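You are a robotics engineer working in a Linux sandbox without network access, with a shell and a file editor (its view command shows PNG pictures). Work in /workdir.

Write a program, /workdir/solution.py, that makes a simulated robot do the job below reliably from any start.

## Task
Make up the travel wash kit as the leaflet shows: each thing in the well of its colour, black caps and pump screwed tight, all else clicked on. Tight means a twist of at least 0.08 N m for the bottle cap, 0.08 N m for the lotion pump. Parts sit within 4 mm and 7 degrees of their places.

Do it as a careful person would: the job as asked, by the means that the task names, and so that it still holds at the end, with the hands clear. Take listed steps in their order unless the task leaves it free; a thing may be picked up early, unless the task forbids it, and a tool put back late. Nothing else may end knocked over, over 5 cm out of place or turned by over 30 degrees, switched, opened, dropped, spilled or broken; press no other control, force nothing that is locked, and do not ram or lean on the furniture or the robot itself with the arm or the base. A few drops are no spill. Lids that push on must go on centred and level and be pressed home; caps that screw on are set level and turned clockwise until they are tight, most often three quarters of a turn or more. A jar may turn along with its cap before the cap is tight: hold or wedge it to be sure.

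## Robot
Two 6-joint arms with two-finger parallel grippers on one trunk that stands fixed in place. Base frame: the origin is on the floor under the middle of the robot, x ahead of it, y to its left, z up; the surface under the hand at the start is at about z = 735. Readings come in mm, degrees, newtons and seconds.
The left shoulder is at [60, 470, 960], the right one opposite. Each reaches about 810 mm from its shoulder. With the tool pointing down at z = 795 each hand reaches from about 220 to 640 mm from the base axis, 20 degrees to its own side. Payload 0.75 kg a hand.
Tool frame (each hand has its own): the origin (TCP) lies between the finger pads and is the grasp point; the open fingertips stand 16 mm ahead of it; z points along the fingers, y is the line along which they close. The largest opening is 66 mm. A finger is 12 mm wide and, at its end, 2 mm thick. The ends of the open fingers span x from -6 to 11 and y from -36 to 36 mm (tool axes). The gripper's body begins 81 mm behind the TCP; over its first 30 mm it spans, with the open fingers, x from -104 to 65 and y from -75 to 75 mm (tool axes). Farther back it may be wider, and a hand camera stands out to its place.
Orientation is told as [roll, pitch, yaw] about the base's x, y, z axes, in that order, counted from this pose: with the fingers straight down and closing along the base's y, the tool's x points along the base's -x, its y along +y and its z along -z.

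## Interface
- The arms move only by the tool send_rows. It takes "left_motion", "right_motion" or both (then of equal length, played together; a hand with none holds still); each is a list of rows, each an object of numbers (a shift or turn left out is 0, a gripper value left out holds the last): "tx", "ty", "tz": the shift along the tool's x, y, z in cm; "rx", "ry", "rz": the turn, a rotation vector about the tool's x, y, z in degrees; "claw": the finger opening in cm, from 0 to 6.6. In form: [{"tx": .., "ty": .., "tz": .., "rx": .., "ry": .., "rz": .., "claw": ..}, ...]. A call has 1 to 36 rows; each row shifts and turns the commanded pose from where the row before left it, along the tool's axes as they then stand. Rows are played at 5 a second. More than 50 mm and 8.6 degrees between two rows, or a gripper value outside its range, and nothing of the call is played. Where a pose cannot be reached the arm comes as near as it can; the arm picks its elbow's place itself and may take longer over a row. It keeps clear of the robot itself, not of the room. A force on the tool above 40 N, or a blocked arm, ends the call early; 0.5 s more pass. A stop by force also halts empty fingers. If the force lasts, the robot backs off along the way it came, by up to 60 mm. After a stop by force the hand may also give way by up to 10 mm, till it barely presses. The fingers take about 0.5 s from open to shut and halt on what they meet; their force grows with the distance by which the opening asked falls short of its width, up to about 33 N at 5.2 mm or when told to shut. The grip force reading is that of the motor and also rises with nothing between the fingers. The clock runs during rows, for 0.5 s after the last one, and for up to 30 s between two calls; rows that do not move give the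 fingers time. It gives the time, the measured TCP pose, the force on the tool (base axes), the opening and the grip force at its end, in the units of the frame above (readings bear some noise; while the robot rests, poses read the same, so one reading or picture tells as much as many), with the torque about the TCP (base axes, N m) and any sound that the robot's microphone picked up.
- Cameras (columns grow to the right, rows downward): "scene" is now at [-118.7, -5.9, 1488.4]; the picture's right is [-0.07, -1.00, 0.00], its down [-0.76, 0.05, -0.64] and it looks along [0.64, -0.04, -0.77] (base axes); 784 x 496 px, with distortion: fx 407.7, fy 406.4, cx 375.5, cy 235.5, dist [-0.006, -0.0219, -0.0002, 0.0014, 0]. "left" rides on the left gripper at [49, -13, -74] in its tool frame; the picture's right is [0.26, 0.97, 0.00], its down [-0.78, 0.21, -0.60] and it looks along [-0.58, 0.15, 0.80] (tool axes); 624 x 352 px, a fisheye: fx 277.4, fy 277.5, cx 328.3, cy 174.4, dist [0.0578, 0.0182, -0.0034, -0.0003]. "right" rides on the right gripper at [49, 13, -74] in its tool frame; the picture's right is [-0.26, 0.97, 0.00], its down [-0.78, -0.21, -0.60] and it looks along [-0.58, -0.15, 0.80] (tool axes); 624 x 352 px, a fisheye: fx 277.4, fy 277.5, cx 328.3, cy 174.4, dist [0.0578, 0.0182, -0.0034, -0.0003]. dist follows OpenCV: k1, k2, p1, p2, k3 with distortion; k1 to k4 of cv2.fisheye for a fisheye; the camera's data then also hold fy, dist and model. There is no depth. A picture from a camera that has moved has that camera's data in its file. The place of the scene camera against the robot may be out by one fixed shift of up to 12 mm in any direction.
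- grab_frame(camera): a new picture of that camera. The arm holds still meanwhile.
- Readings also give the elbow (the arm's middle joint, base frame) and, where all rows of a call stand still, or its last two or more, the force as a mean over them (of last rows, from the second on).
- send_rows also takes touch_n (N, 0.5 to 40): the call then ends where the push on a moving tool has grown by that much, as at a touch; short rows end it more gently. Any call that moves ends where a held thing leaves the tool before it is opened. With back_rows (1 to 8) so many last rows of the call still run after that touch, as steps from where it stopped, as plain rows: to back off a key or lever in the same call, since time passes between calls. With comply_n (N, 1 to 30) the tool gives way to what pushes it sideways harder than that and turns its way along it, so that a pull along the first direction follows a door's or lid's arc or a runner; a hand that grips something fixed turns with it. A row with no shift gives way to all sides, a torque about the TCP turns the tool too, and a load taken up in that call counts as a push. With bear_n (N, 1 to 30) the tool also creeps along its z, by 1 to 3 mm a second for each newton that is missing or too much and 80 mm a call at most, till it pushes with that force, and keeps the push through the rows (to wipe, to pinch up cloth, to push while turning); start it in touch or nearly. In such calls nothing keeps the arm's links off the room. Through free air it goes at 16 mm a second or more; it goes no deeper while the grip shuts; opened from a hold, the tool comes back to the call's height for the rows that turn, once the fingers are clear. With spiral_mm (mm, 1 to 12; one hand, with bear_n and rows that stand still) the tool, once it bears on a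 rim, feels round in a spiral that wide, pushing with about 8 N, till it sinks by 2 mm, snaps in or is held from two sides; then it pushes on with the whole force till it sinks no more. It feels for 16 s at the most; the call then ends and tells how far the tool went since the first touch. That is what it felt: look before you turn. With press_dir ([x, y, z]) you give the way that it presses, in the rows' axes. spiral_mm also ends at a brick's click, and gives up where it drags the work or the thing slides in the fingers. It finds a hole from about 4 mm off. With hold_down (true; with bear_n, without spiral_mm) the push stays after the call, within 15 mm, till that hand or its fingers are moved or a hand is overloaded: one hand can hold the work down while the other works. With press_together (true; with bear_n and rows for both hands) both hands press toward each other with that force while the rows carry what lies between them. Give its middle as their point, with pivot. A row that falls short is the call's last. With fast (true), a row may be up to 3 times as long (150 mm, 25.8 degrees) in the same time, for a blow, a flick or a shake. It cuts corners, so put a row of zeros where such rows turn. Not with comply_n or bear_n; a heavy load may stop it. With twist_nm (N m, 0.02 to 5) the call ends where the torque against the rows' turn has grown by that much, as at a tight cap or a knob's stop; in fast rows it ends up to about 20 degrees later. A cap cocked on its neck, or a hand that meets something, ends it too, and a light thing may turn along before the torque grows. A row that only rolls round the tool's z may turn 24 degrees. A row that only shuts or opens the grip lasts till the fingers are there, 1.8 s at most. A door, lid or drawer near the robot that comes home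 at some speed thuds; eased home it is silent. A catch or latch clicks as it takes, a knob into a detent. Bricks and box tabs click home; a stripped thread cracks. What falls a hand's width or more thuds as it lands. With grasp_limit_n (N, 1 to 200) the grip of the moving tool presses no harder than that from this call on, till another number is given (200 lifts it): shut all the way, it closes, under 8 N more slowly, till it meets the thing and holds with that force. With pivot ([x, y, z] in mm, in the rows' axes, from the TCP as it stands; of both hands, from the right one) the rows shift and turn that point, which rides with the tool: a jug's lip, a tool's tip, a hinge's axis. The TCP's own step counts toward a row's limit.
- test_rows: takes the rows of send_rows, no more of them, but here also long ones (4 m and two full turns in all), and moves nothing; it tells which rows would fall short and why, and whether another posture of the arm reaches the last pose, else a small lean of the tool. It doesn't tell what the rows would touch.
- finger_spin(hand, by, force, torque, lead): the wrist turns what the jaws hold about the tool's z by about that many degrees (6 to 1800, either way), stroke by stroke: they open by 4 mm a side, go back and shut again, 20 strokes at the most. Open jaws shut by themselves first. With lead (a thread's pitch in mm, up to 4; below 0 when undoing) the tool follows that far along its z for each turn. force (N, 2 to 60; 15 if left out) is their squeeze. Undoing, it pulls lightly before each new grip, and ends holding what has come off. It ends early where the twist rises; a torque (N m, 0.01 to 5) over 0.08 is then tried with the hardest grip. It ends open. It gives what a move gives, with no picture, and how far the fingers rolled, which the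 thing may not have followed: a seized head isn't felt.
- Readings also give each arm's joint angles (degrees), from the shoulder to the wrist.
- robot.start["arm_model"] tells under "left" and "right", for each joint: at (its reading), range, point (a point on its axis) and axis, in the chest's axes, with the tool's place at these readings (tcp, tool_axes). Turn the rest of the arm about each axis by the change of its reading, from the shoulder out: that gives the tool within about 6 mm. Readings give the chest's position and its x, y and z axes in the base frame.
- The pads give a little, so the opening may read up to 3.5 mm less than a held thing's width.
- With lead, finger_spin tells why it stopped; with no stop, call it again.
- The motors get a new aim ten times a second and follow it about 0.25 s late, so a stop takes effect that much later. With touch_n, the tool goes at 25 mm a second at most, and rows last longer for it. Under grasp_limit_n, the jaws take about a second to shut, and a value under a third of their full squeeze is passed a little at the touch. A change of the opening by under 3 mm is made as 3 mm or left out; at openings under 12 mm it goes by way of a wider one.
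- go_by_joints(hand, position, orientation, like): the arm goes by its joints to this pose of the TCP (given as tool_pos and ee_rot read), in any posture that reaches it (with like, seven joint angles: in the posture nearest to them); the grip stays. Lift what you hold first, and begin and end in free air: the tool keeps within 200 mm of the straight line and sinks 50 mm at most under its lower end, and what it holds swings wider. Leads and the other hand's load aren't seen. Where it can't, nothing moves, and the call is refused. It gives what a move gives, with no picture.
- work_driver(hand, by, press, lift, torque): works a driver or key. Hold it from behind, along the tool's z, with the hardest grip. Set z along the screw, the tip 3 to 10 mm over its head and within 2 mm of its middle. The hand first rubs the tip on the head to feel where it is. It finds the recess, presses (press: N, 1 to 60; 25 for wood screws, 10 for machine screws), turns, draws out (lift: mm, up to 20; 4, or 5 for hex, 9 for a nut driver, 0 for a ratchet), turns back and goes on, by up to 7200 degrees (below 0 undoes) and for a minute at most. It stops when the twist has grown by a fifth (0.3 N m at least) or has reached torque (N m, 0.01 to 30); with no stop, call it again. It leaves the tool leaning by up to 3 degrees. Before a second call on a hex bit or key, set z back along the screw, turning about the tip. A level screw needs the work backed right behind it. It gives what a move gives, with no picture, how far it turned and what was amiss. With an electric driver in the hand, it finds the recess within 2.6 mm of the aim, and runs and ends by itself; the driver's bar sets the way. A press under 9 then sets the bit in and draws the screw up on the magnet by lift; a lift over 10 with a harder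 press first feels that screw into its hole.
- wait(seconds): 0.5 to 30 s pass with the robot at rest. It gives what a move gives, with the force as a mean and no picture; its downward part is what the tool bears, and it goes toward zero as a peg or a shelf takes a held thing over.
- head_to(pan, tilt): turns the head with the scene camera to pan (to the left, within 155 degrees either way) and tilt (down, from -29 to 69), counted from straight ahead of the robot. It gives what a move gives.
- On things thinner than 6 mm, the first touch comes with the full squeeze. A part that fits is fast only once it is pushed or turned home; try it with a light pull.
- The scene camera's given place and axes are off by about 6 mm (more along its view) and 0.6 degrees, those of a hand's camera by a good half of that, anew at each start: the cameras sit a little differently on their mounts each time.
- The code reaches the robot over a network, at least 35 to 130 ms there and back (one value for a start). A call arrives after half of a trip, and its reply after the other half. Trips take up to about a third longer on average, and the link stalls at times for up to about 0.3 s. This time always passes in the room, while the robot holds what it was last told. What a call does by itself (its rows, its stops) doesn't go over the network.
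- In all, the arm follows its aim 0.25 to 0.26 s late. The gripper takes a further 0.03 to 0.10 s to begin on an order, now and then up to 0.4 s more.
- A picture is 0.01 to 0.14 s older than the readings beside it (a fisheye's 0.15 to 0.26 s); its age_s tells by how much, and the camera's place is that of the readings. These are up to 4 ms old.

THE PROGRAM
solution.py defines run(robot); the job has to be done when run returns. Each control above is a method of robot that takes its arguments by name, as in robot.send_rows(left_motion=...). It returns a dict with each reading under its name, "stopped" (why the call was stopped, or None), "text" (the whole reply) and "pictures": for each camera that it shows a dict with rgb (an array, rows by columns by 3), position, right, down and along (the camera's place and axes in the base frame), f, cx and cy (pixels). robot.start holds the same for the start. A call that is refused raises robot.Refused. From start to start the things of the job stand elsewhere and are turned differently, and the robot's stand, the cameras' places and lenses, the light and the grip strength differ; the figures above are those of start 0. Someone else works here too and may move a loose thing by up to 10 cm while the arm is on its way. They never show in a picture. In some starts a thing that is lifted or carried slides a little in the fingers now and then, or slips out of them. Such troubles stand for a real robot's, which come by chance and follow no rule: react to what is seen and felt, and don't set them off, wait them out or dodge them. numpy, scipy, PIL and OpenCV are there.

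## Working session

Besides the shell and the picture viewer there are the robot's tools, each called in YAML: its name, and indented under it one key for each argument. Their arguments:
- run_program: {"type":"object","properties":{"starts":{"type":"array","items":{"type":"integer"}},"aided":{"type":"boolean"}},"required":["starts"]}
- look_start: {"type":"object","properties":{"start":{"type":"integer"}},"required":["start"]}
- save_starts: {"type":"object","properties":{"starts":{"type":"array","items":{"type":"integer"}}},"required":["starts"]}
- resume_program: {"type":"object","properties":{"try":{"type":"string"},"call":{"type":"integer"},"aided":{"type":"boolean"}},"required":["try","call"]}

Start 0 reads:
time: 0.0
left_tool_pos: [324.6, 143.5, 1061.1]
left_ee_rot: [0.7, 0.4, 0.0]
left_contact_force: [-0.8, -0.3, -0.8]
left_moment: [-0.03, -0.05, 0.01]
left_grip_width: 66.0
left_grip_force: 0.0
left_joint angles: [51.0, 12.6, 0.0, 73.3, -0.1, 94.9, 51.0]
left_elbow: [138.1, 374.0, 1239.8]
right_tool_pos: [363.5, -206.9, 1008.9]
right_ee_rot: [-0.5, 0.4, 0.1]
right_contact_force: [0.2, 0.0, 0.5]
right_moment: [0.07, 0.0, 0.02]
right_grip_width: 66.0
right_grip_force: 0.0
right_joint angles: [41.0, 9.2, 0.0, 88.1, -0.1, 83.4, 40.8]
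right_elbow: [140.1, -400.1, 1247.1]
chest position: [0.0, 0.1, 959.9]
chest axes: [[1.0, 0.0, 0.0], [0.0, 1.0, 0.0], [0.0, 0.0, 1.0]]
head pan, tilt: [-3.8, 50.0]
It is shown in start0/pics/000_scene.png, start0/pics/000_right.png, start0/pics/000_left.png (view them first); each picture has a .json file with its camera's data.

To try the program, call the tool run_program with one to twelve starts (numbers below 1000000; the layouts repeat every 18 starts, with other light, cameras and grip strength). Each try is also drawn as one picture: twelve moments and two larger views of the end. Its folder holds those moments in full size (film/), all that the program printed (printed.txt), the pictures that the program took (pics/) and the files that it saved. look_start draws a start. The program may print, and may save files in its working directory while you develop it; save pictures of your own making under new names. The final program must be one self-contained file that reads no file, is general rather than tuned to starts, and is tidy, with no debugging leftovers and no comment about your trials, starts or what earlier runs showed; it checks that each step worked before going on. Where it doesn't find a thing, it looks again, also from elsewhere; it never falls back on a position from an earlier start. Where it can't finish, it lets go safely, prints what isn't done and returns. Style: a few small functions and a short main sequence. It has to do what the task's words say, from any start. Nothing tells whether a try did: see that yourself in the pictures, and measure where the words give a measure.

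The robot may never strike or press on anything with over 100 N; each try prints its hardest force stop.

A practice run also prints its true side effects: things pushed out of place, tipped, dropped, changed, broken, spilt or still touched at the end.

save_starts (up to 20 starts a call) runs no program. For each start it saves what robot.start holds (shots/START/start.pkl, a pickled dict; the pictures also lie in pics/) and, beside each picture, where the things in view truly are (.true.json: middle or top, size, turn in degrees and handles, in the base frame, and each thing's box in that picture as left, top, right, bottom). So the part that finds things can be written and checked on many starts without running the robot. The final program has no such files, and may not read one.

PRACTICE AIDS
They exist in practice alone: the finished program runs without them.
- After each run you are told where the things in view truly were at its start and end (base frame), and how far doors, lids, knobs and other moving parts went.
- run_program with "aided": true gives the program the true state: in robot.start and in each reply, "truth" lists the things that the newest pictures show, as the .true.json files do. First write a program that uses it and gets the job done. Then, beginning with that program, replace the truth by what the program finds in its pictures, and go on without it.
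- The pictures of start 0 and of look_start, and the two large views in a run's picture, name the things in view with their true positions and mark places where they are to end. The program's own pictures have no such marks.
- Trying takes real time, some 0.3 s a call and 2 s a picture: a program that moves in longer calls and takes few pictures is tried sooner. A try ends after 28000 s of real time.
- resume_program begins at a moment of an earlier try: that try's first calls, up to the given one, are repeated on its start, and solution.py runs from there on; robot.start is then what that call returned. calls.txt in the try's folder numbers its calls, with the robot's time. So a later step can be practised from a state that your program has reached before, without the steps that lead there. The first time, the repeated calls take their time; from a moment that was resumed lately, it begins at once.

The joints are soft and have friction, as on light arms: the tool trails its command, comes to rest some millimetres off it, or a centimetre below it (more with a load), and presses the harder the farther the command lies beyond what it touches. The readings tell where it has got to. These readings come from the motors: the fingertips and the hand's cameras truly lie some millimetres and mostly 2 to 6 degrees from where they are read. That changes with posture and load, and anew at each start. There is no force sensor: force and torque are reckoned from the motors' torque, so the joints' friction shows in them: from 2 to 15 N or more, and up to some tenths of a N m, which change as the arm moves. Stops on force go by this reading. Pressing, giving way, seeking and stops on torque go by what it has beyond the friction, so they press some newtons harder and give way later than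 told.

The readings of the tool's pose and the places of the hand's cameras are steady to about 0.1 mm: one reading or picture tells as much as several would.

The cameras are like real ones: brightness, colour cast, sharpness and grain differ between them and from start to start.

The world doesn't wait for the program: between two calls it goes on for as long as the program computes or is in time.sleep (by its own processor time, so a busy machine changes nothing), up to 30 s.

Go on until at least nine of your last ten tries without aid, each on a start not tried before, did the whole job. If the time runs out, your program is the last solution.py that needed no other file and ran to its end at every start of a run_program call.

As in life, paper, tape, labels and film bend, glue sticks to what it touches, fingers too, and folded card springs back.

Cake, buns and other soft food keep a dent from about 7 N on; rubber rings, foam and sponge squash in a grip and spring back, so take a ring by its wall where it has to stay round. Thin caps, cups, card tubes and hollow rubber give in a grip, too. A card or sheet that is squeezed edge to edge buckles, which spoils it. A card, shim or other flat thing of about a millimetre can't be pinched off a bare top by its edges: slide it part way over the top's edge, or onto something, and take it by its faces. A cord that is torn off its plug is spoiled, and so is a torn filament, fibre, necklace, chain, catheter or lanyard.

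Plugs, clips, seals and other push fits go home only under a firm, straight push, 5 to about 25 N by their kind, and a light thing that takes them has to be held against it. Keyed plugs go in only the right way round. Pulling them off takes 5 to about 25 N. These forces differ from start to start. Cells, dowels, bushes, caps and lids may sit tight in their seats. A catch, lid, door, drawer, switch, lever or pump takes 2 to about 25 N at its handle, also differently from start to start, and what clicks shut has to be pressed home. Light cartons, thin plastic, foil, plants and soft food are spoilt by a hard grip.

```bash
cd /workdir; ls -laR . | head -50; cat start0/pics/*.json; nproc; python3 -c "import sys, cv2, scipy, numpy; print(sys.version, cv2.__version__, scipy.__version__, numpy.__version__)"
```

```text
.:
total 16
drwxr-xr-x  4 agent agent 4096 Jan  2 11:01 .
drwxr-xr-x 22 root  root  4096 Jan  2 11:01 ..
drwxr-xr-x  2 agent agent 4096 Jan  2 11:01 pics
drwxr-xr-x  3 agent agent 4096 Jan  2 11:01 start0

./pics:
total 8
drwxr-xr-x 2 agent agent 4096 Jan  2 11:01 .
drwxr-xr-x 4 agent agent 4096 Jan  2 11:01 ..

./start0:
total 12
drwxr-xr-x 3 agent agent 4096 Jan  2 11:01 .
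drwxr-xr-x 4 agent agent 4096 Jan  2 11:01 ..
drwxr-xr-x 2 agent agent 4096 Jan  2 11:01 pics

./start0/pics:
total 1228
drwxr-xr-x 2 agent agent   4096 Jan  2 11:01 .
drwxr-xr-x 3 agent agent   4096 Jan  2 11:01 ..
-rw-r--r-- 1 agent agent    273 Jan  1  1970 000_left.json
-rw-r--r-- 1 agent agent 370407 Jan  1  1970 000_left.png
-rw-r--r-- 1 agent agent    276 Jan  1  1970 000_right.json
-rw-r--r-- 1 agent agent 330607 Jan  1  1970 000_right.png
-rw-r--r-- 1 agent agent    275 Jan  1  1970 000_scene.json
-rw-r--r-- 1 agent agent 532216 Jan  1  1970 000_scene.png
{"position": [277.3, 129.7, 1134.0], "right": [-0.2565, 0.9665, 0.0138], "down": [0.7809, 0.1988, 0.5921], "along": [0.5696, 0.1627, -0.8057], "f": 277.4, "cx": 328.3, "cy": 174.4, "fy": 277.5, "dist": [0.0578, 0.0182, -0.0034, -0.0003], "model": "fisheye", "age_s": 0.185}{"position": [314.8, -193.5, 1083.9], "right": [0.2539, 0.9672, -0.0105], "down": [0.7817, -0.1988, 0.5912], "along": [0.5697, -0.1582, -0.8065], "f": 277.4, "cx": 328.3, "cy": 174.4, "fy": 277.5, "dist": [0.0578, 0.0182, -0.0034, -0.0003], "model": "fisheye", "age_s": 0.206}{"position": [-118.7, -5.9, 1488.4], "right": [-0.0664, -0.9978, 0.0], "down": [-0.7643, 0.0509, -0.6428], "along": [0.6414, -0.0427, -0.766], "f": 407.7, "cx": 375.5, "cy": 235.5, "fy": 406.4, "dist": [-0.006, -0.0219, -0.0002, 0.0014, 0], "model": "radial", "age_s": 0.028}2
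3.13.15 (main, Aug  5 2026, 12:25:43) [GCC 15.3.0] 4.12.0 1.16.1 2.3.5
```

View /workdir/start0/pics/000_scene.png

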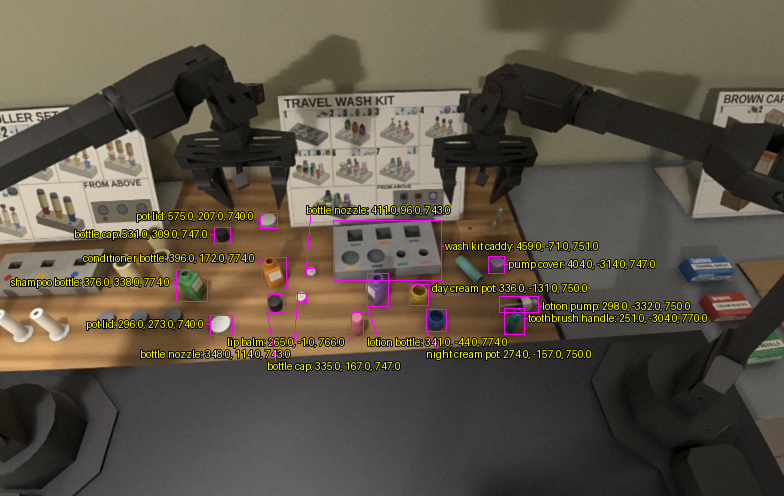

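View /workdir/start0/pics/000_right.png

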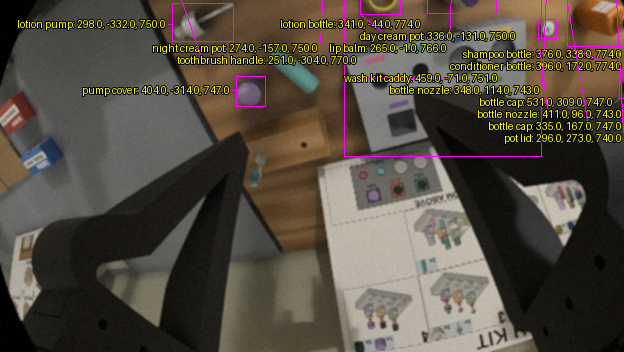

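View /workdir/start0/pics/000_left.png

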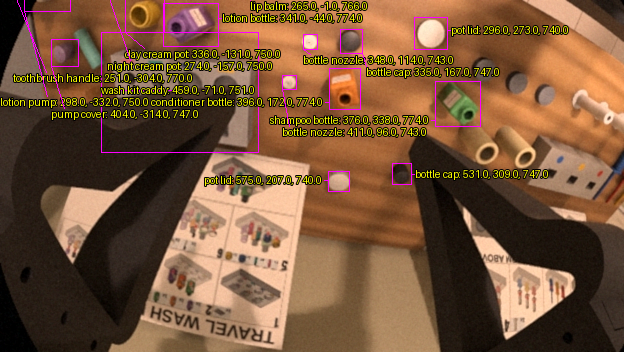

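save_starts:
  starts: [0,1,2,3,4,5,6,7,8,9,10,11,12,13,14,15,16,17]

```text
shots/0: start.pkl, pics/000_scene.true.json, pics/000_right.true.json, pics/000_left.true.json
shots/1: start.pkl, pics/000_scene.true.json, pics/000_right.true.json, pics/000_left.true.json
shots/2: start.pkl, pics/000_scene.true.json, pics/000_right.true.json, pics/000_left.true.json
shots/3: start.pkl, pics/000_scene.true.json, pics/000_right.true.json, pics/000_left.true.json
shots/4: start.pkl, pics/000_scene.true.json, pics/000_right.true.json, pics/000_left.true.json
shots/5: start.pkl, pics/000_scene.true.json, pics/000_right.true.json, pics/000_left.true.json
shots/6: start.pkl, pics/000_scene.true.json, pics/000_right.true.json, pics/000_left.true.json
shots/7: start.pkl, pics/000_scene.true.json, pics/000_right.true.json, pics/000_left.true.json
shots/8: start.pkl, pics/000_scene.true.json, pics/000_right.true.json, pics/000_left.true.json
shots/9: start.pkl, pics/000_scene.true.json, pics/000_right.true.json, pics/000_left.true.json
shots/10: start.pkl, pics/000_scene.true.json, pics/000_right.true.json, pics/000_left.true.json
shots/11: start.pkl, pics/000_scene.true.json, pics/000_right.true.json, pics/000_left.true.json
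shots/12: start.pkl, pics/000_scene.true.json, pics/000_right.true.json, pics/000_left.true.json
shots/13: start.pkl, pics/000_scene.true.json, pics/000_right.true.json, pics/000_left.true.json
shots/14: start.pkl, pics/000_scene.true.json, pics/000_right.true.json, pics/000_left.true.json
shots/15: start.pkl, pics/000_scene.true.json, pics/000_right.true.json, pics/000_left.true.json
shots/16: start.pkl, pics/000_scene.true.json, pics/000_right.true.json, pics/000_left.true.json
shots/17: start.pkl, pics/000_scene.true.json, pics/000_right.true.json, pics/000_left.true.json
```

look_start:
  start: 1

```text
time: 0.0
left_tool_pos: [319.2, 152.7, 1051.2]
left_ee_rot: [0.4, 0.5, -0.1]
left_contact_force: [-0.5, 1.0, -0.6]
left_moment: [0.04, 0.01, -0.01]
left_grip_width: 66.0
left_grip_force: 0.1
left_joint angles: [50.7, 10.3, 0.0, 78.5, 0.1, 92.0, 50.6]
left_elbow: [130.9, 383.0, 1245.1]
right_tool_pos: [267.5, -112.5, 1068.5]
right_ee_rot: [-0.7, 0.3, 0.0]
right_contact_force: [-1.2, 0.9, -0.1]
right_moment: [0.03, -0.06, -0.01]
right_grip_width: 66.0
right_grip_force: 0.1
right_joint angles: [59.9, 11.3, 0.0, 73.8, -0.1, 95.7, 59.8]
right_elbow: [119.0, -368.9, 1243.0]
chest position: [-0.1, 0.1, 959.9]
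chest axes: [[1.0, 0.0, 0.0], [0.0, 1.0, 0.0], [0.0, 0.0, 1.0]]
head pan, tilt: [11.6, 42.8]
pictures: runs/002_start1/pics/000_scene.png, runs/002_start1/pics/000_right.png, runs/002_start1/pics/000_left.png
```

```bash
cd /workdir; ls shots/0 shots/0/pics; python3 -c "
import json
d=json.load(open('shots/0/pics/000_scene.true.json'))
print(type(d))
for t in (d if isinstance(d,list) else d.items()): print(t)
import pickle
s=pickle.load(open('shots/0/start.pkl','rb'))
for k,v in s.items():
    if k!='pictures': print(k,':',v)
print({k:{a:(b if a!='rgb' else b.shape) for a,b in v.items()} for k,v in s['pictures'].items()})
"
```

```text
shots/0:
pics
start.pkl

shots/0/pics:
000_left.json
000_left.png
000_left.true.json
000_right.json
000_right.png
000_right.true.json
000_scene.json
000_scene.png
000_scene.true.json
<class 'dict'>
('time_s', 0.0)
('things', [{'name': 'wash kit caddy', 'centre': [459.0, -71.0, 751.0], 'size': [230.0, 130.0, 32.0], 'yaw': -89.0, 'tilt': 0, 'foot_top_z': [735.0, 767.0], 'box': [333, 220, 441, 280]}, {'name': 'shampoo bottle', 'centre': [376.0, 338.0, 774.0], 'size': [34.0, 34.0, 78.0], 'yaw': 157.0, 'tilt': 0, 'foot_top_z': [735.0, 813.0], 'box': [176, 269, 207, 301]}, {'name': 'conditioner bottle', 'centre': [396.0, 172.0, 774.0], 'size': [34.0, 34.0, 78.0], 'yaw': -65.0, 'tilt': 0, 'foot_top_z': [735.0, 813.0], 'box': [261, 257, 286, 289]}, {'name': 'lotion bottle', 'centre': [341.0, -44.0, 774.0], 'size': [34.0, 34.0, 78.0], 'yaw': -143.0, 'tilt': 0, 'foot_top_z': [735.0, 813.0], 'box': [367, 273, 388, 306]}, {'name': 'day cream pot', 'centre': [336.0, -131.0, 750.0], 'size': [38.0, 38.0, 31.0], 'yaw': 9.0, 'tilt': 0, 'foot_top_z': [735.0, 766.0], 'box': [409, 284, 428, 305]}, {'name': 'night cream pot', 'centre': [274.0, -157.0, 750.0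], 'size': [38.0, 38.0, 31.0], 'yaw': 88.0, 'tilt': 0, 'foot_top_z': [735.0, 766.0], 'box': [426, 309, 446, 331]}, {'name': 'toothbrush handle', 'centre': [251.0, -304.0, 770.0], 'size': [20.0, 20.0, 71.0], 'yaw': -58.0, 'tilt': 0, 'foot_top_z': [735.0, 806.0], 'box': [504, 308, 524, 334]}, {'name': 'lip balm', 'centre': [265.0, -1.0, 766.0], 'size': [20.0, 20.0, 62.0], 'yaw': 93.0, 'tilt': 0, 'foot_top_z': [735.0, 797.0], 'box': [351, 312, 363, 337]}, {'name': 'bottle nozzle', 'centre': [348.0, 114.0, 743.0], 'size': [19.0, 19.0, 17.0], 'yaw': -118.0, 'tilt': 0, 'foot_top_z': [735.0, 752.0], 'box': [297, 293, 306, 302]}, {'name': 'bottle cap', 'centre': [531.0, 309.0, 747.0], 'size': [28.0, 28.0, 25.0], 'yaw': 20.0, 'tilt': 0, 'foot_top_z': [735.0, 760.0], 'box': [214, 227, 230, 243]}, {'name': 'bottle nozzle', 'centre': [411.0, 96.0, 743.0], 'size': [19.0, 19.0, 17.0], 'yaw': 122.0, 'tilt': 0, 'foot_top_z': [735.0, 752.0], 'box': [306, 268, 315, 277]}, {'name': 'bottle cap', 'centre': [335.0, 167.0, 747.0], 'size': [28.0, 28.0, 25.0], 'yaw': -128.0, 'tilt': 0, 'foot_top_z': [735.0, 760.0], 'box': [267, 294, 283, 312]}, {'name': 'pot lid', 'centre': [296.0, 273.0, 740.0], 'size': [39.0, 39.0, 11.0], 'yaw': 49.0, 'tilt': 0, 'foot_top_z': [735.0, 746.0], 'box': [210, 315, 232, 335]}, {'name': 'pot lid', 'centre': [575.0, 207.0, 740.0], 'size': [39.0, 39.0, 11.0], 'yaw': 82.0, 'tilt': 0, 'foot_top_z': [735.0, 746.0], 'box': [260, 213, 277, 228]}, {'name': 'lotion pump', 'centre': [298.0, -332.0, 750.0], 'size': [31.0, 31.0, 80.0], 'yaw': -87.0, 'tilt': 90, 'foot_top_z': [735.0, 766.0], 'box': [499, 296, 538, 312]}, {'name': 'pump cover', 'centre': [404.0, -314.0, 747.0], 'size': [31.0, 31.0, 24.0], 'yaw': -77.0, 'tilt': 0, 'foot_top_z': [735.0, 759.0], 'box': [488, 256, 504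, 273]}])
stopped : None
text : time: 0.0
left_tool_pos: [324.6, 143.5, 1061.1]
left_ee_rot: [0.7, 0.4, 0.0]
left_contact_force: [-0.8, -0.3, -0.8]
left_moment: [-0.03, -0.05, 0.01]
left_grip_width: 66.0
left_grip_force: 0.0
left_joint angles: [51.0, 12.6, 0.0, 73.3, -0.1, 94.9, 51.0]
left_elbow: [138.1, 374.0, 1239.8]
right_tool_pos: [363.5, -206.9, 1008.9]
right_ee_rot: [-0.5, 0.4, 0.1]
right_contact_force: [0.2, 0.0, 0.5]
right_moment: [0.07, 0.0, 0.02]
right_grip_width: 66.0
right_grip_force: 0.0
right_joint angles: [41.0, 9.2, 0.0, 88.1, -0.1, 83.4, 40.8]
right_elbow: [140.1, -400.1, 1247.1]
chest position: [0.0, 0.1, 959.9]
chest axes: [[1.0, 0.0, 0.0], [0.0, 1.0, 0.0], [0.0, 0.0, 1.0]]
head pan, tilt: [-3.8, 50.0]
time : 0.0
left_tool_pos : [324.6, 143.5, 1061.1]
left_ee_rot : [0.7, 0.4, 0.0]
left_contact_force : [-0.8, -0.3, -0.8]
left_moment : [-0.03, -0.05, 0.01]
left_grip_width : 66.0
left_grip_force : 0.0
left_joint angles : [51.0, 12.6, 0.0, 73.3, -0.1, 94.9, 51.0]
left_elbow : [138.1, 374.0, 1239.8]
right_tool_pos : [363.5, -206.9, 1008.9]
right_ee_rot : [-0.5, 0.4, 0.1]
right_contact_force : [0.2, 0.0, 0.5]
right_moment : [0.07, 0.0, 0.02]
right_grip_width : 66.0
right_grip_force : 0.0
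right_joint angles : [41.0, 9.2, 0.0, 88.1, -0.1, 83.4, 40.8]
right_elbow : [140.1, -400.1, 1247.1]
chest position : [0.0, 0.1, 959.9]
chest axes : [[1.0, 0.0, 0.0], [0.0, 1.0, 0.0], [0.0, 0.0, 1.0]]
head pan, tilt : [-3.8, 50.0]
arm_model : {'left': {'at': [51.02, 12.64, 0.0, 73.32, -0.07, 94.85, 50.98], 'range': [[-175.0, 175.0], [-104.0, 70.0], [0.0, 0.0], [2.0, 178.0], [-175.0, 175.0], [-105.0, 126.0], [-175.0, 175.0]], 'point': [[60.0, 470.0, -48.1], [60.0, 470.0, 0.0], [60.0, 470.0, 0.0], [137.9, 373.8, 279.7], [263.4, 218.7, 293.8], [326.1, 141.2, 300.8], [325.3, 142.4, 196.1]], 'axis': [[0.0, 0.0, -1.0], [0.7774, 0.6291, 0.0], [0.0, 0.0, 0.0], [0.7774, 0.6291, 0.0], [-0.6275, 0.7754, -0.0703], [0.7773, 0.6291, 0.0012], [0.0081, -0.0118, 0.9999]], 'slides': [False, False, False, False, False, False, False], 'tcp': [324.6, 143.5, 101.1], 'tool_axes': [[-1.0, -0.0002, 0.0073], [-0.0001, 0.9999, 0.0118], [-0.0073, 0.0118, -0.9999]]}, 'right': {'at': [40.96, 9.15, 0.0, 88.09, -0.05, 83.43, 40.81], 'range': [[-175.0, 175.0], [-104.0, 70.0], [0.0, 0.0], [2.0, 178.0], [-175.0, 175.0], [-105.0, 126.0], [-175.0, 175.0]], 'point': [[60.0, -470.0, -48.0], [60.0, -470.0, 0.0], [60.0, -470.0, 0.0], [140.4, -400.2, 286.7], [290.3, -270.1, 261.5], [365.2, -205.1, 248.8], [364.3, -206.0, 144.1]], 'axis': [[0.0, 0.0, 1.0], [-0.6556, 0.7551, 0.0], [0.0, 0.0, 0.0], [-0.6556, 0.7551, 0.0], [0.7491, 0.6503, -0.1262], [-0.6557, 0.755, -0.0009], [-0.0084, -0.0085, -0.9999]], 'slides': [False, False, False, False, False, False, False], 'tcp': [363.6, -206.8, 49.1], 'tool_axes': [[-1.0, -0.002, 0.0076], [-0.0021, 1.0, -0.0085], [-0.0076, -0.0085, -0.9999]]}}
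{'scene': {'position': array([-118.7,   -5.9, 1488.4]), 'right': array([-0.0664, -0.9978,  0.    ]), 'down': array([-0.7643,  0.0509, -0.6428]), 'along': array([ 0.6414, -0.0427, -0.766 ]), 'f': 407.7, 'cx': 375.5, 'cy': 235.5, 'fy': 406.4, 'dist': array([-0.006 , -0.0219, -0.0002,  0.0014,  0.    ]), 'model': 'radial', 'age_s': 0.028, 'rgb': (496, 784, 3)}, 'right': {'position': array([ 314.8, -193.5, 1083.9]), 'right': array([ 0.2539,  0.9672, -0.0105]), 'down': array([ 0.7817, -0.1988,  0.5912]), 'along': array([ 0.5697, -0.1582, -0.8065]), 'f': 277.4, 'cx': 328.3, 'cy': 174.4, 'fy': 277.5, 'dist': array([ 0.0578,  0.0182, -0.0034, -0.0003]), 'model': 'fisheye', 'age_s': 0.206, 'rgb': (352, 624, 3)}, 'left': {'position': array([ 277.3,  129.7, 1134. ]), 'right': array([-0.2565,  0.9665,  0.0138]), 'down': array([0.7809, 0.1988, 0.5921]), 'along': array([ 0.5696,  0.1627, -0.8057]), 'f': 277.4, 'cx': 328.3, 'cy': 174.4, 'fy': 277.5, 'dist': array([ 0.0578,  0.0182, -0.0034, -0.0003]), 'model': 'fisheye', 'age_s': 0.185, 'rgb': (352, 624, 3)}}
```

View /workdir/runs/002_start1/pics/000_scene.png

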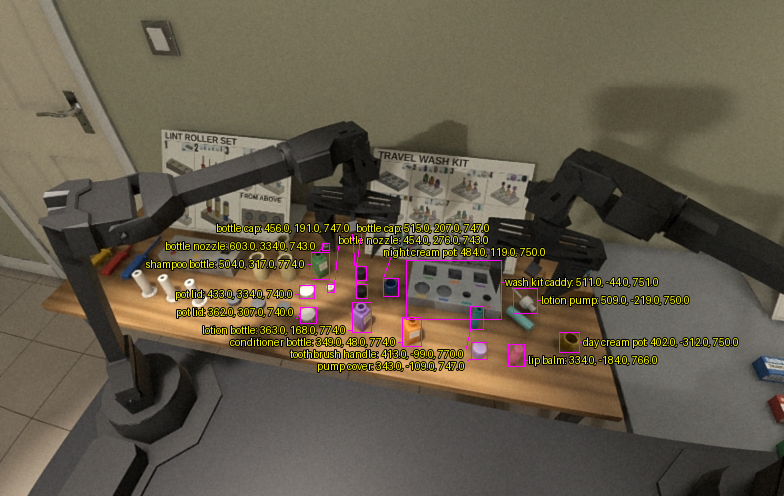

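```bash
cd /workdir; mkdir -p tmp; cat > tmp/lst.py <<'E'
import json,pickle
for s in range(18):
    th={}
    for c in ('scene','left','right'):
        d=json.load(open(f'shots/{s}/pics/000_{c}.true.json'))
        for t in d['things']:
            th[(t['name'],tuple(t['centre']))]=t
    st=pickle.load(open(f'shots/{s}/start.pkl','rb'))
    print('---',s,st['head pan, tilt'],st['pictures']['scene']['position'],st['chest position'],st['left_tool_pos'],st['right_tool_pos'])
    print('; '.join(f"{t['name']} {[int(x) for x in t['centre']]} y{int(t['yaw'])}"+(f" t{t['tilt']}" if t['tilt'] else '') for t in th.values()))
E
python3 tmp/lst.py
python3 -c "
import pickle,cv2,numpy as np
for s in (0,1,2,3):
    st=pickle.load(open(f'shots/{s}/start.pkl','rb'))
    im=st['pictures']['scene']['rgb'][:,:,::-1]
    cv2.imwrite(f'tmp/sc{s}.png',cv2.resize(im[60:400,100:660],None,fx=2.8,fy=2.8,interpolation=cv2.INTER_CUBIC))
"
```

```text
--- 0 [-3.8, 50.0] [-118.7   -5.9 1488.4] [0.0, 0.1, 959.9] [324.6, 143.5, 1061.1] [363.5, -206.9, 1008.9]
wash kit caddy [459, -71, 751] y-89; shampoo bottle [376, 338, 774] y157; conditioner bottle [396, 172, 774] y-65; lotion bottle [341, -44, 774] y-143; day cream pot [336, -131, 750] y9; night cream pot [274, -157, 750] y88; toothbrush handle [251, -304, 770] y-58; lip balm [265, -1, 766] y93; bottle nozzle [348, 114, 743] y-118; bottle cap [531, 309, 747] y20; bottle nozzle [411, 96, 743] y122; bottle cap [335, 167, 747] y-128; pot lid [296, 273, 740] y49; pot lid [575, 207, 740] y82; lotion pump [298, -332, 750] y-87 t90; pump cover [404, -314, 747] y-77
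--- 1 [11.6, 42.8] [-112.8   19.2 1500.1] [-0.1, 0.1, 959.9] [319.2, 152.7, 1051.2] [267.5, -112.5, 1068.5]
wash kit caddy [511, -44, 751] y-90; shampoo bottle [504, 317, 774] y142; conditioner bottle [349, 48, 774] y-59; lotion bottle [363, 168, 774] y-29; day cream pot [402, -312, 750] y-11; night cream pot [484, 119, 750] y162; toothbrush handle [413, -99, 770] y-157; lip balm [334, -184, 766] y27; bottle nozzle [454, 276, 743] y176; bottle cap [515, 207, 747] y149; bottle nozzle [603, 334, 743] y97; bottle cap [456, 191, 747] y60; pot lid [433, 334, 740] y174; pot lid [362, 307, 740] y32; lotion pump [509, -219, 750] y-143 t90; pump cover [343, -109, 747] y18
--- 2 [-6.9, 54.5] [-124.6  -10.  1481.7] [0.0, -0.0, 960.0] [288.1, 37.9, 1053.5] [345.3, -235.4, 1063.5]
wash kit caddy [450, -102, 751] y-89; shampoo bottle [560, 261, 774] y-63; conditioner bottle [363, 165, 774] y5; lotion bottle [443, 236, 774] y88; day cream pot [288, -186, 750] y-110; night cream pot [274, 211, 750] y-142; toothbrush handle [352, -375, 770] y-75; lip balm [501, -248, 766] y-170; bottle nozzle [400, 40, 743] y-90; bottle cap [287, -56, 747] y0; bottle nozzle [364, 270, 743] y-172; bottle cap [294, 148, 747] y175; pot lid [338, 34, 740] y156; pot lid [555, 161, 740] y-64; lotion pump [315, -296, 750] y-132 t90; pump cover [494, -409, 747] y-6
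--- 3 [8.3, 48.7] [-118.    13.1 1490.4] [-0.0, -0.0, 959.9] [348.3, 232.2, 1040.4] [347.0, -68.0, 974.4]
wash kit caddy [501, -34, 751] y-91; shampoo bottle [539, 257, 774] y-36; conditioner bottle [391, 146, 774] y34; lotion bottle [744, 263, 774] y121; day cream pot [478, 251, 750] y-179; night cream pot [387, 76, 750] y-167; toothbrush handle [408, -60, 770] y0; lip balm [344, -212, 766] y99; bottle nozzle [406, 261, 743] y15; bottle cap [360, -34, 747] y-120; bottle nozzle [292, 150, 743] y-113; bottle cap [323, -142, 747] y69; pot lid [347, 292, 740] y-163; pot lid [300, 402, 740] y1; lotion pump [480, -247, 750] y106 t90; pump cover [675, -296, 747] y-21
--- 4 [-13.3, 56.0] [-128.1  -18.7 1479.6] [0.1, -0.0, 960.2] [322.5, 147.2, 1057.2] [273.6, -96.5, 1056.4]
wash kit caddy [499, 2, 751] y-92; shampoo bottle [527, 221, 774] y-1; conditioner bottle [447, 259, 774] y51; lotion bottle [389, 198, 774] y77; day cream pot [346, -245, 750] y160; night cream pot [315, 96, 750] y-162; toothbrush handle [392, 20, 770] y-21; lip balm [477, -256, 766] y-94; bottle nozzle [288, 155, 743] y178; bottle cap [383, -69, 747] y141; bottle nozzle [488, 363, 743] y-27; bottle cap [312, 256, 747] y-108; pot lid [303, 318, 740] y-47; pot lid [574, 293, 740] y-128; lotion pump [477, -186, 750] y135 t90; pump cover [454, -326, 747] y105
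--- 5 [10.9, 58.5] [-130.7   14.6 1476.1] [-0.0, -0.1, 959.9] [325.1, 140.8, 1011.7] [322.1, -147.7, 1047.6]
wash kit caddy [502, 42, 751] y-91; shampoo bottle [487, 232, 774] y-165; conditioner bottle [542, 296, 774] y-58; lotion bottle [307, 297, 774] y-65; day cream pot [394, -113, 750] y116; night cream pot [347, -246, 750] y59; toothbrush handle [310, 73, 770] y63; lip balm [318, -324, 766] y-74; bottle nozzle [389, 138, 743] y52; bottle cap [311, -106, 747] y-50; bottle nozzle [401, 245, 743] y-107; bottle cap [701, 323, 747] y-101; pot lid [400, 354, 740] y-43; pot lid [299, 162, 740] y41; lotion pump [662, -260, 750] y126 t90; pump cover [381, -38, 747] y-106
--- 6 [-2.3, 60.2] [-131.8   -3.  1473.8] [-0.0, 0.1, 960.0] [410.8, 290.5, 1035.3] [350.8, -47.2, 986.6]
wash kit caddy [501, 5, 751] y-95; shampoo bottle [384, 6, 774] y-78; conditioner bottle [594, 333, 774] y26; lotion bottle [311, 200, 774] y-42; day cream pot [305, 97, 750] y-72; night cream pot [371, -163, 750] y91; toothbrush handle [401, -242, 770] y-147; lip balm [388, -69, 766] y-133; bottle nozzle [396, 275, 743] y-64; bottle cap [328, -33, 747] y55; bottle nozzle [472, 229, 743] y96; bottle cap [365, 66, 747] y-78; pot lid [396, 349, 740] y44; pot lid [531, 180, 740] y-139; lotion pump [444, -171, 750] y121 t90; pump cover [309, -231, 747] y45
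--- 7 [6.1, 54.9] [-125.1    8.8 1481.1] [0.1, 0.1, 960.1] [327.3, 135.6, 1001.3] [318.1, -156.2, 1035.9]
wash kit caddy [487, -14, 751] y-90; shampoo bottle [413, 153, 774] y-171; conditioner bottle [436, 288, 774] y-7; lotion bottle [537, 162, 774] y12; day cream pot [323, -221, 750] y-45; night cream pot [532, 267, 750] y-109; toothbrush handle [288, -277, 770] y39; lip balm [287, 148, 766] y132; bottle nozzle [615, 248, 743] y-11; bottle cap [384, 90, 747] y68; bottle nozzle [463, 353, 743] y107; bottle cap [353, -52, 747] y52; pot lid [664, 381, 740] y90; pot lid [686, 266, 740] y-16; lotion pump [506, -168, 750] y10 t90; pump cover [635, -260, 747] y170
--- 8 [-0.2, 44.4] [-1.1240e+02 -4.0000e-01  1.4975e+03] [-0.1, 0.1, 960.0] [331.5, 126.2, 1037.5] [323.4, -144.4, 1005.0]
wash kit caddy [502, -88, 751] y-86; shampoo bottle [533, 102, 774] y-81; conditioner bottle [604, 249, 774] y161; lotion bottle [316, -113, 774] y-154; day cream pot [323, -23, 750] y-106; night cream pot [386, 9, 750] y-17; toothbrush handle [328, -247, 770] y-38; lip balm [300, -293, 766] y91; bottle nozzle [398, 184, 743] y-98; bottle cap [374, -84, 747] y-71; bottle nozzle [528, 188, 743] y76; bottle cap [391, 132, 747] y137; pot lid [455, 252, 740] y-130; pot lid [318, 69, 740] y162; lotion pump [482, -363, 750] y67 t90; pump cover [341, -181, 747] y-119
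--- 9 [2.4, 45.6] [-113.7    3.9 1495.5] [0.1, -0.1, 960.1] [347.0, 72.2, 999.7] [348.3, -231.8, 1080.5]
wash kit caddy [456, -82, 751] y-90; shampoo bottle [648, 226, 774] y18; conditioner bottle [396, 226, 774] y79; lotion bottle [328, -46, 774] y-20; day cream pot [410, -260, 750] y174; night cream pot [379, 127, 750] y60; toothbrush handle [488, 77, 770] y40; lip balm [361, -186, 766] y-149; bottle nozzle [294, -100, 743] y39; bottle cap [306, 279, 747] y-153; bottle nozzle [359, 62, 743] y-154; bottle cap [576, 236, 747] y-150; pot lid [435, 320, 740] y-109; pot lid [512, 230, 740] y156; lotion pump [299, -194, 750] y100 t90; pump cover [365, -350, 747] y-11
--- 10 [-3.5, 47.1] [-115.5   -5.6 1493. ] [-0.0, 0.0, 959.9] [326.0, 139.3, 1024.1] [311.8, -166.8, 1064.6]
wash kit caddy [502, 13, 751] y-91; shampoo bottle [598, 406, 774] y93; conditioner bottle [306, 386, 774] y107; lotion bottle [537, 287, 774] y55; day cream pot [408, -230, 750] y-27; night cream pot [637, 331, 750] y-99; toothbrush handle [372, -80, 770] y-131; lip balm [531, 232, 766] y45; bottle nozzle [378, 157, 743] y67; bottle cap [344, 50, 747] y-9; bottle nozzle [353, 219, 743] y142; bottle cap [348, 309, 747] y-62; pot lid [463, 216, 740] y159; pot lid [290, 231, 740] y3; lotion pump [437, -154, 750] y120 t90; pump cover [315, -111, 747] y109
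--- 11 [2.9, 51.6] [-120.5    4.3 1486.1] [-0.1, 0.1, 960.1] [326.1, 138.2, 1012.0] [324.6, -142.7, 1042.0]
wash kit caddy [506, -61, 751] y-91; shampoo bottle [502, 158, 774] y79; conditioner bottle [606, 226, 774] y155; lotion bottle [524, 234, 774] y-148; day cream pot [429, 104, 750] y26; night cream pot [356, -108, 750] y151; toothbrush handle [404, -329, 770] y144; lip balm [346, 129, 766] y12; bottle nozzle [327, -50, 743] y146; bottle cap [305, 24, 747] y-67; bottle nozzle [407, 17, 743] y-56; bottle cap [375, 306, 747] y-141; pot lid [509, 337, 740] y-122; pot lid [340, 222, 740] y-95; lotion pump [292, -140, 750] y92 t90; pump cover [305, -218, 747] y-15
--- 12 [-7.7, 45.0] [-113.9  -12.7 1496.3] [-0.1, -0.1, 960.0] [345.1, 236.0, 986.8] [280.3, -75.0, 1049.3]
wash kit caddy [502, -24, 751] y-89; shampoo bottle [674, 275, 774] y138; conditioner bottle [304, 285, 774] y-66; lotion bottle [389, 306, 774] y97; day cream pot [371, 21, 750] y45; night cream pot [304, 84, 750] y8; toothbrush handle [394, 166, 770] y64; lip balm [293, -174, 766] y88; bottle nozzle [568, 208, 743] y0; bottle cap [474, 309, 747] y-165; bottle nozzle [392, 362, 743] y178; bottle cap [390, 87, 747] y-4; pot lid [600, 396, 740] y56; pot lid [529, 371, 740] y100; lotion pump [390, -209, 750] y161 t90; pump cover [470, -197, 747] y-59
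--- 13 [-5.4, 54.1] [-124.    -7.9 1482.2] [-0.0, 0.1, 959.9] [286.2, 51.4, 1069.8] [320.8, -149.7, 1047.8]
wash kit caddy [505, -123, 751] y-87; shampoo bottle [376, 238, 774] y-120; conditioner bottle [360, 121, 774] y-131; lotion bottle [517, 223, 774] y43; day cream pot [491, 147, 750] y7; night cream pot [310, 58, 750] y-83; toothbrush handle [304, -189, 770] y149; lip balm [362, -190, 766] y-90; bottle nozzle [373, -233, 743] y-49; bottle cap [343, 178, 747] y166; bottle nozzle [514, 52, 743] y-89; bottle cap [454, 287, 747] y177; pot lid [644, 300, 740] y96; pot lid [347, -79, 740] y124; lotion pump [358, -347, 750] y-66 t90; pump cover [375, -5, 747] y-39
--- 14 [6.7, 48.3] [-117.2   10.5 1491.2] [-0.1, 0.0, 960.1] [281.5, 68.9, 1072.4] [352.1, -225.9, 1008.3]
wash kit caddy [445, -53, 751] y-89; shampoo bottle [428, 191, 774] y148; conditioner bottle [498, 295, 774] y-115; lotion bottle [650, 274, 774] y-96; day cream pot [368, -237, 750] y119; night cream pot [582, 279, 750] y-25; toothbrush handle [331, 83, 770] y114; lip balm [300, -187, 766] y95; bottle nozzle [271, 326, 743] y-127; bottle cap [263, 167, 747] y-36; bottle nozzle [321, -18, 743] y-150; bottle cap [296, -95, 747] y148; pot lid [434, 120, 740] y-92; pot lid [362, 290, 740] y-156; lotion pump [545, -344, 750] y-94 t90; pump cover [306, -283, 747] y96
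--- 15 [-16.9, 49.9] [-122.2  -25.8 1488.6] [-0.0, 0.1, 960.1] [328.7, 132.1, 1031.8] [326.3, -137.0, 1022.4]
wash kit caddy [560, -86, 751] y-90; shampoo bottle [485, 109, 774] y-68; conditioner bottle [399, 91, 774] y32; lotion bottle [536, 203, 774] y-173; day cream pot [366, 237, 750] y-144; night cream pot [614, 223, 750] y-149; toothbrush handle [404, -159, 770] y1; lip balm [686, -317, 766] y94; bottle nozzle [473, 295, 743] y151; bottle cap [422, -106, 747] y135; bottle nozzle [457, 161, 743] y22; bottle cap [428, 15, 747] y123; pot lid [557, 97, 740] y-138; pot lid [456, 227, 740] y-133; lotion pump [423, -277, 750] y122 t90; pump cover [502, -274, 747] y-167
--- 16 [11.8, 55.9] [-127.5   16.6 1479.7] [-0.2, -0.0, 960.0] [329.5, 131.1, 1058.3] [322.8, -145.3, 1044.9]
wash kit caddy [495, -5, 751] y-90; shampoo bottle [306, 139, 774] y82; conditioner bottle [454, 307, 774] y58; lotion bottle [351, 358, 774] y-138; day cream pot [334, -238, 750] y-77; night cream pot [370, 265, 750] y138; toothbrush handle [452, -277, 770] y166; lip balm [354, 101, 766] y51; bottle nozzle [641, 218, 743] y-163; bottle cap [296, 36, 747] y-63; bottle nozzle [570, 367, 743] y-88; bottle cap [539, 216, 747] y119; pot lid [463, 215, 740] y82; pot lid [382, 17, 740] y-5; lotion pump [462, -180, 750] y160 t90; pump cover [403, -247, 747] y22
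--- 17 [-12.5, 50.3] [-121.   -19.2 1488. ] [0.0, 0.1, 960.0] [329.8, 129.9, 1028.2] [375.7, -183.6, 993.2]
wash kit caddy [495, -17, 751] y-93; shampoo bottle [324, 194, 774] y-139; conditioner bottle [489, 216, 774] y-96; lotion bottle [607, 406, 774] y111; day cream pot [350, -84, 750] y-180; night cream pot [370, 133, 750] y91; toothbrush handle [325, -134, 770] y-70; lip balm [471, 144, 766] y92; bottle nozzle [316, 22, 743] y-77; bottle cap [443, 294, 747] y-130; bottle nozzle [368, 249, 743] y68; bottle cap [589, 292, 747] y135; pot lid [424, 363, 740] y-60; pot lid [578, 224, 740] y-121; lotion pump [379, 11, 750] y69 t90; pump cover [304, -21, 747] y-2
```

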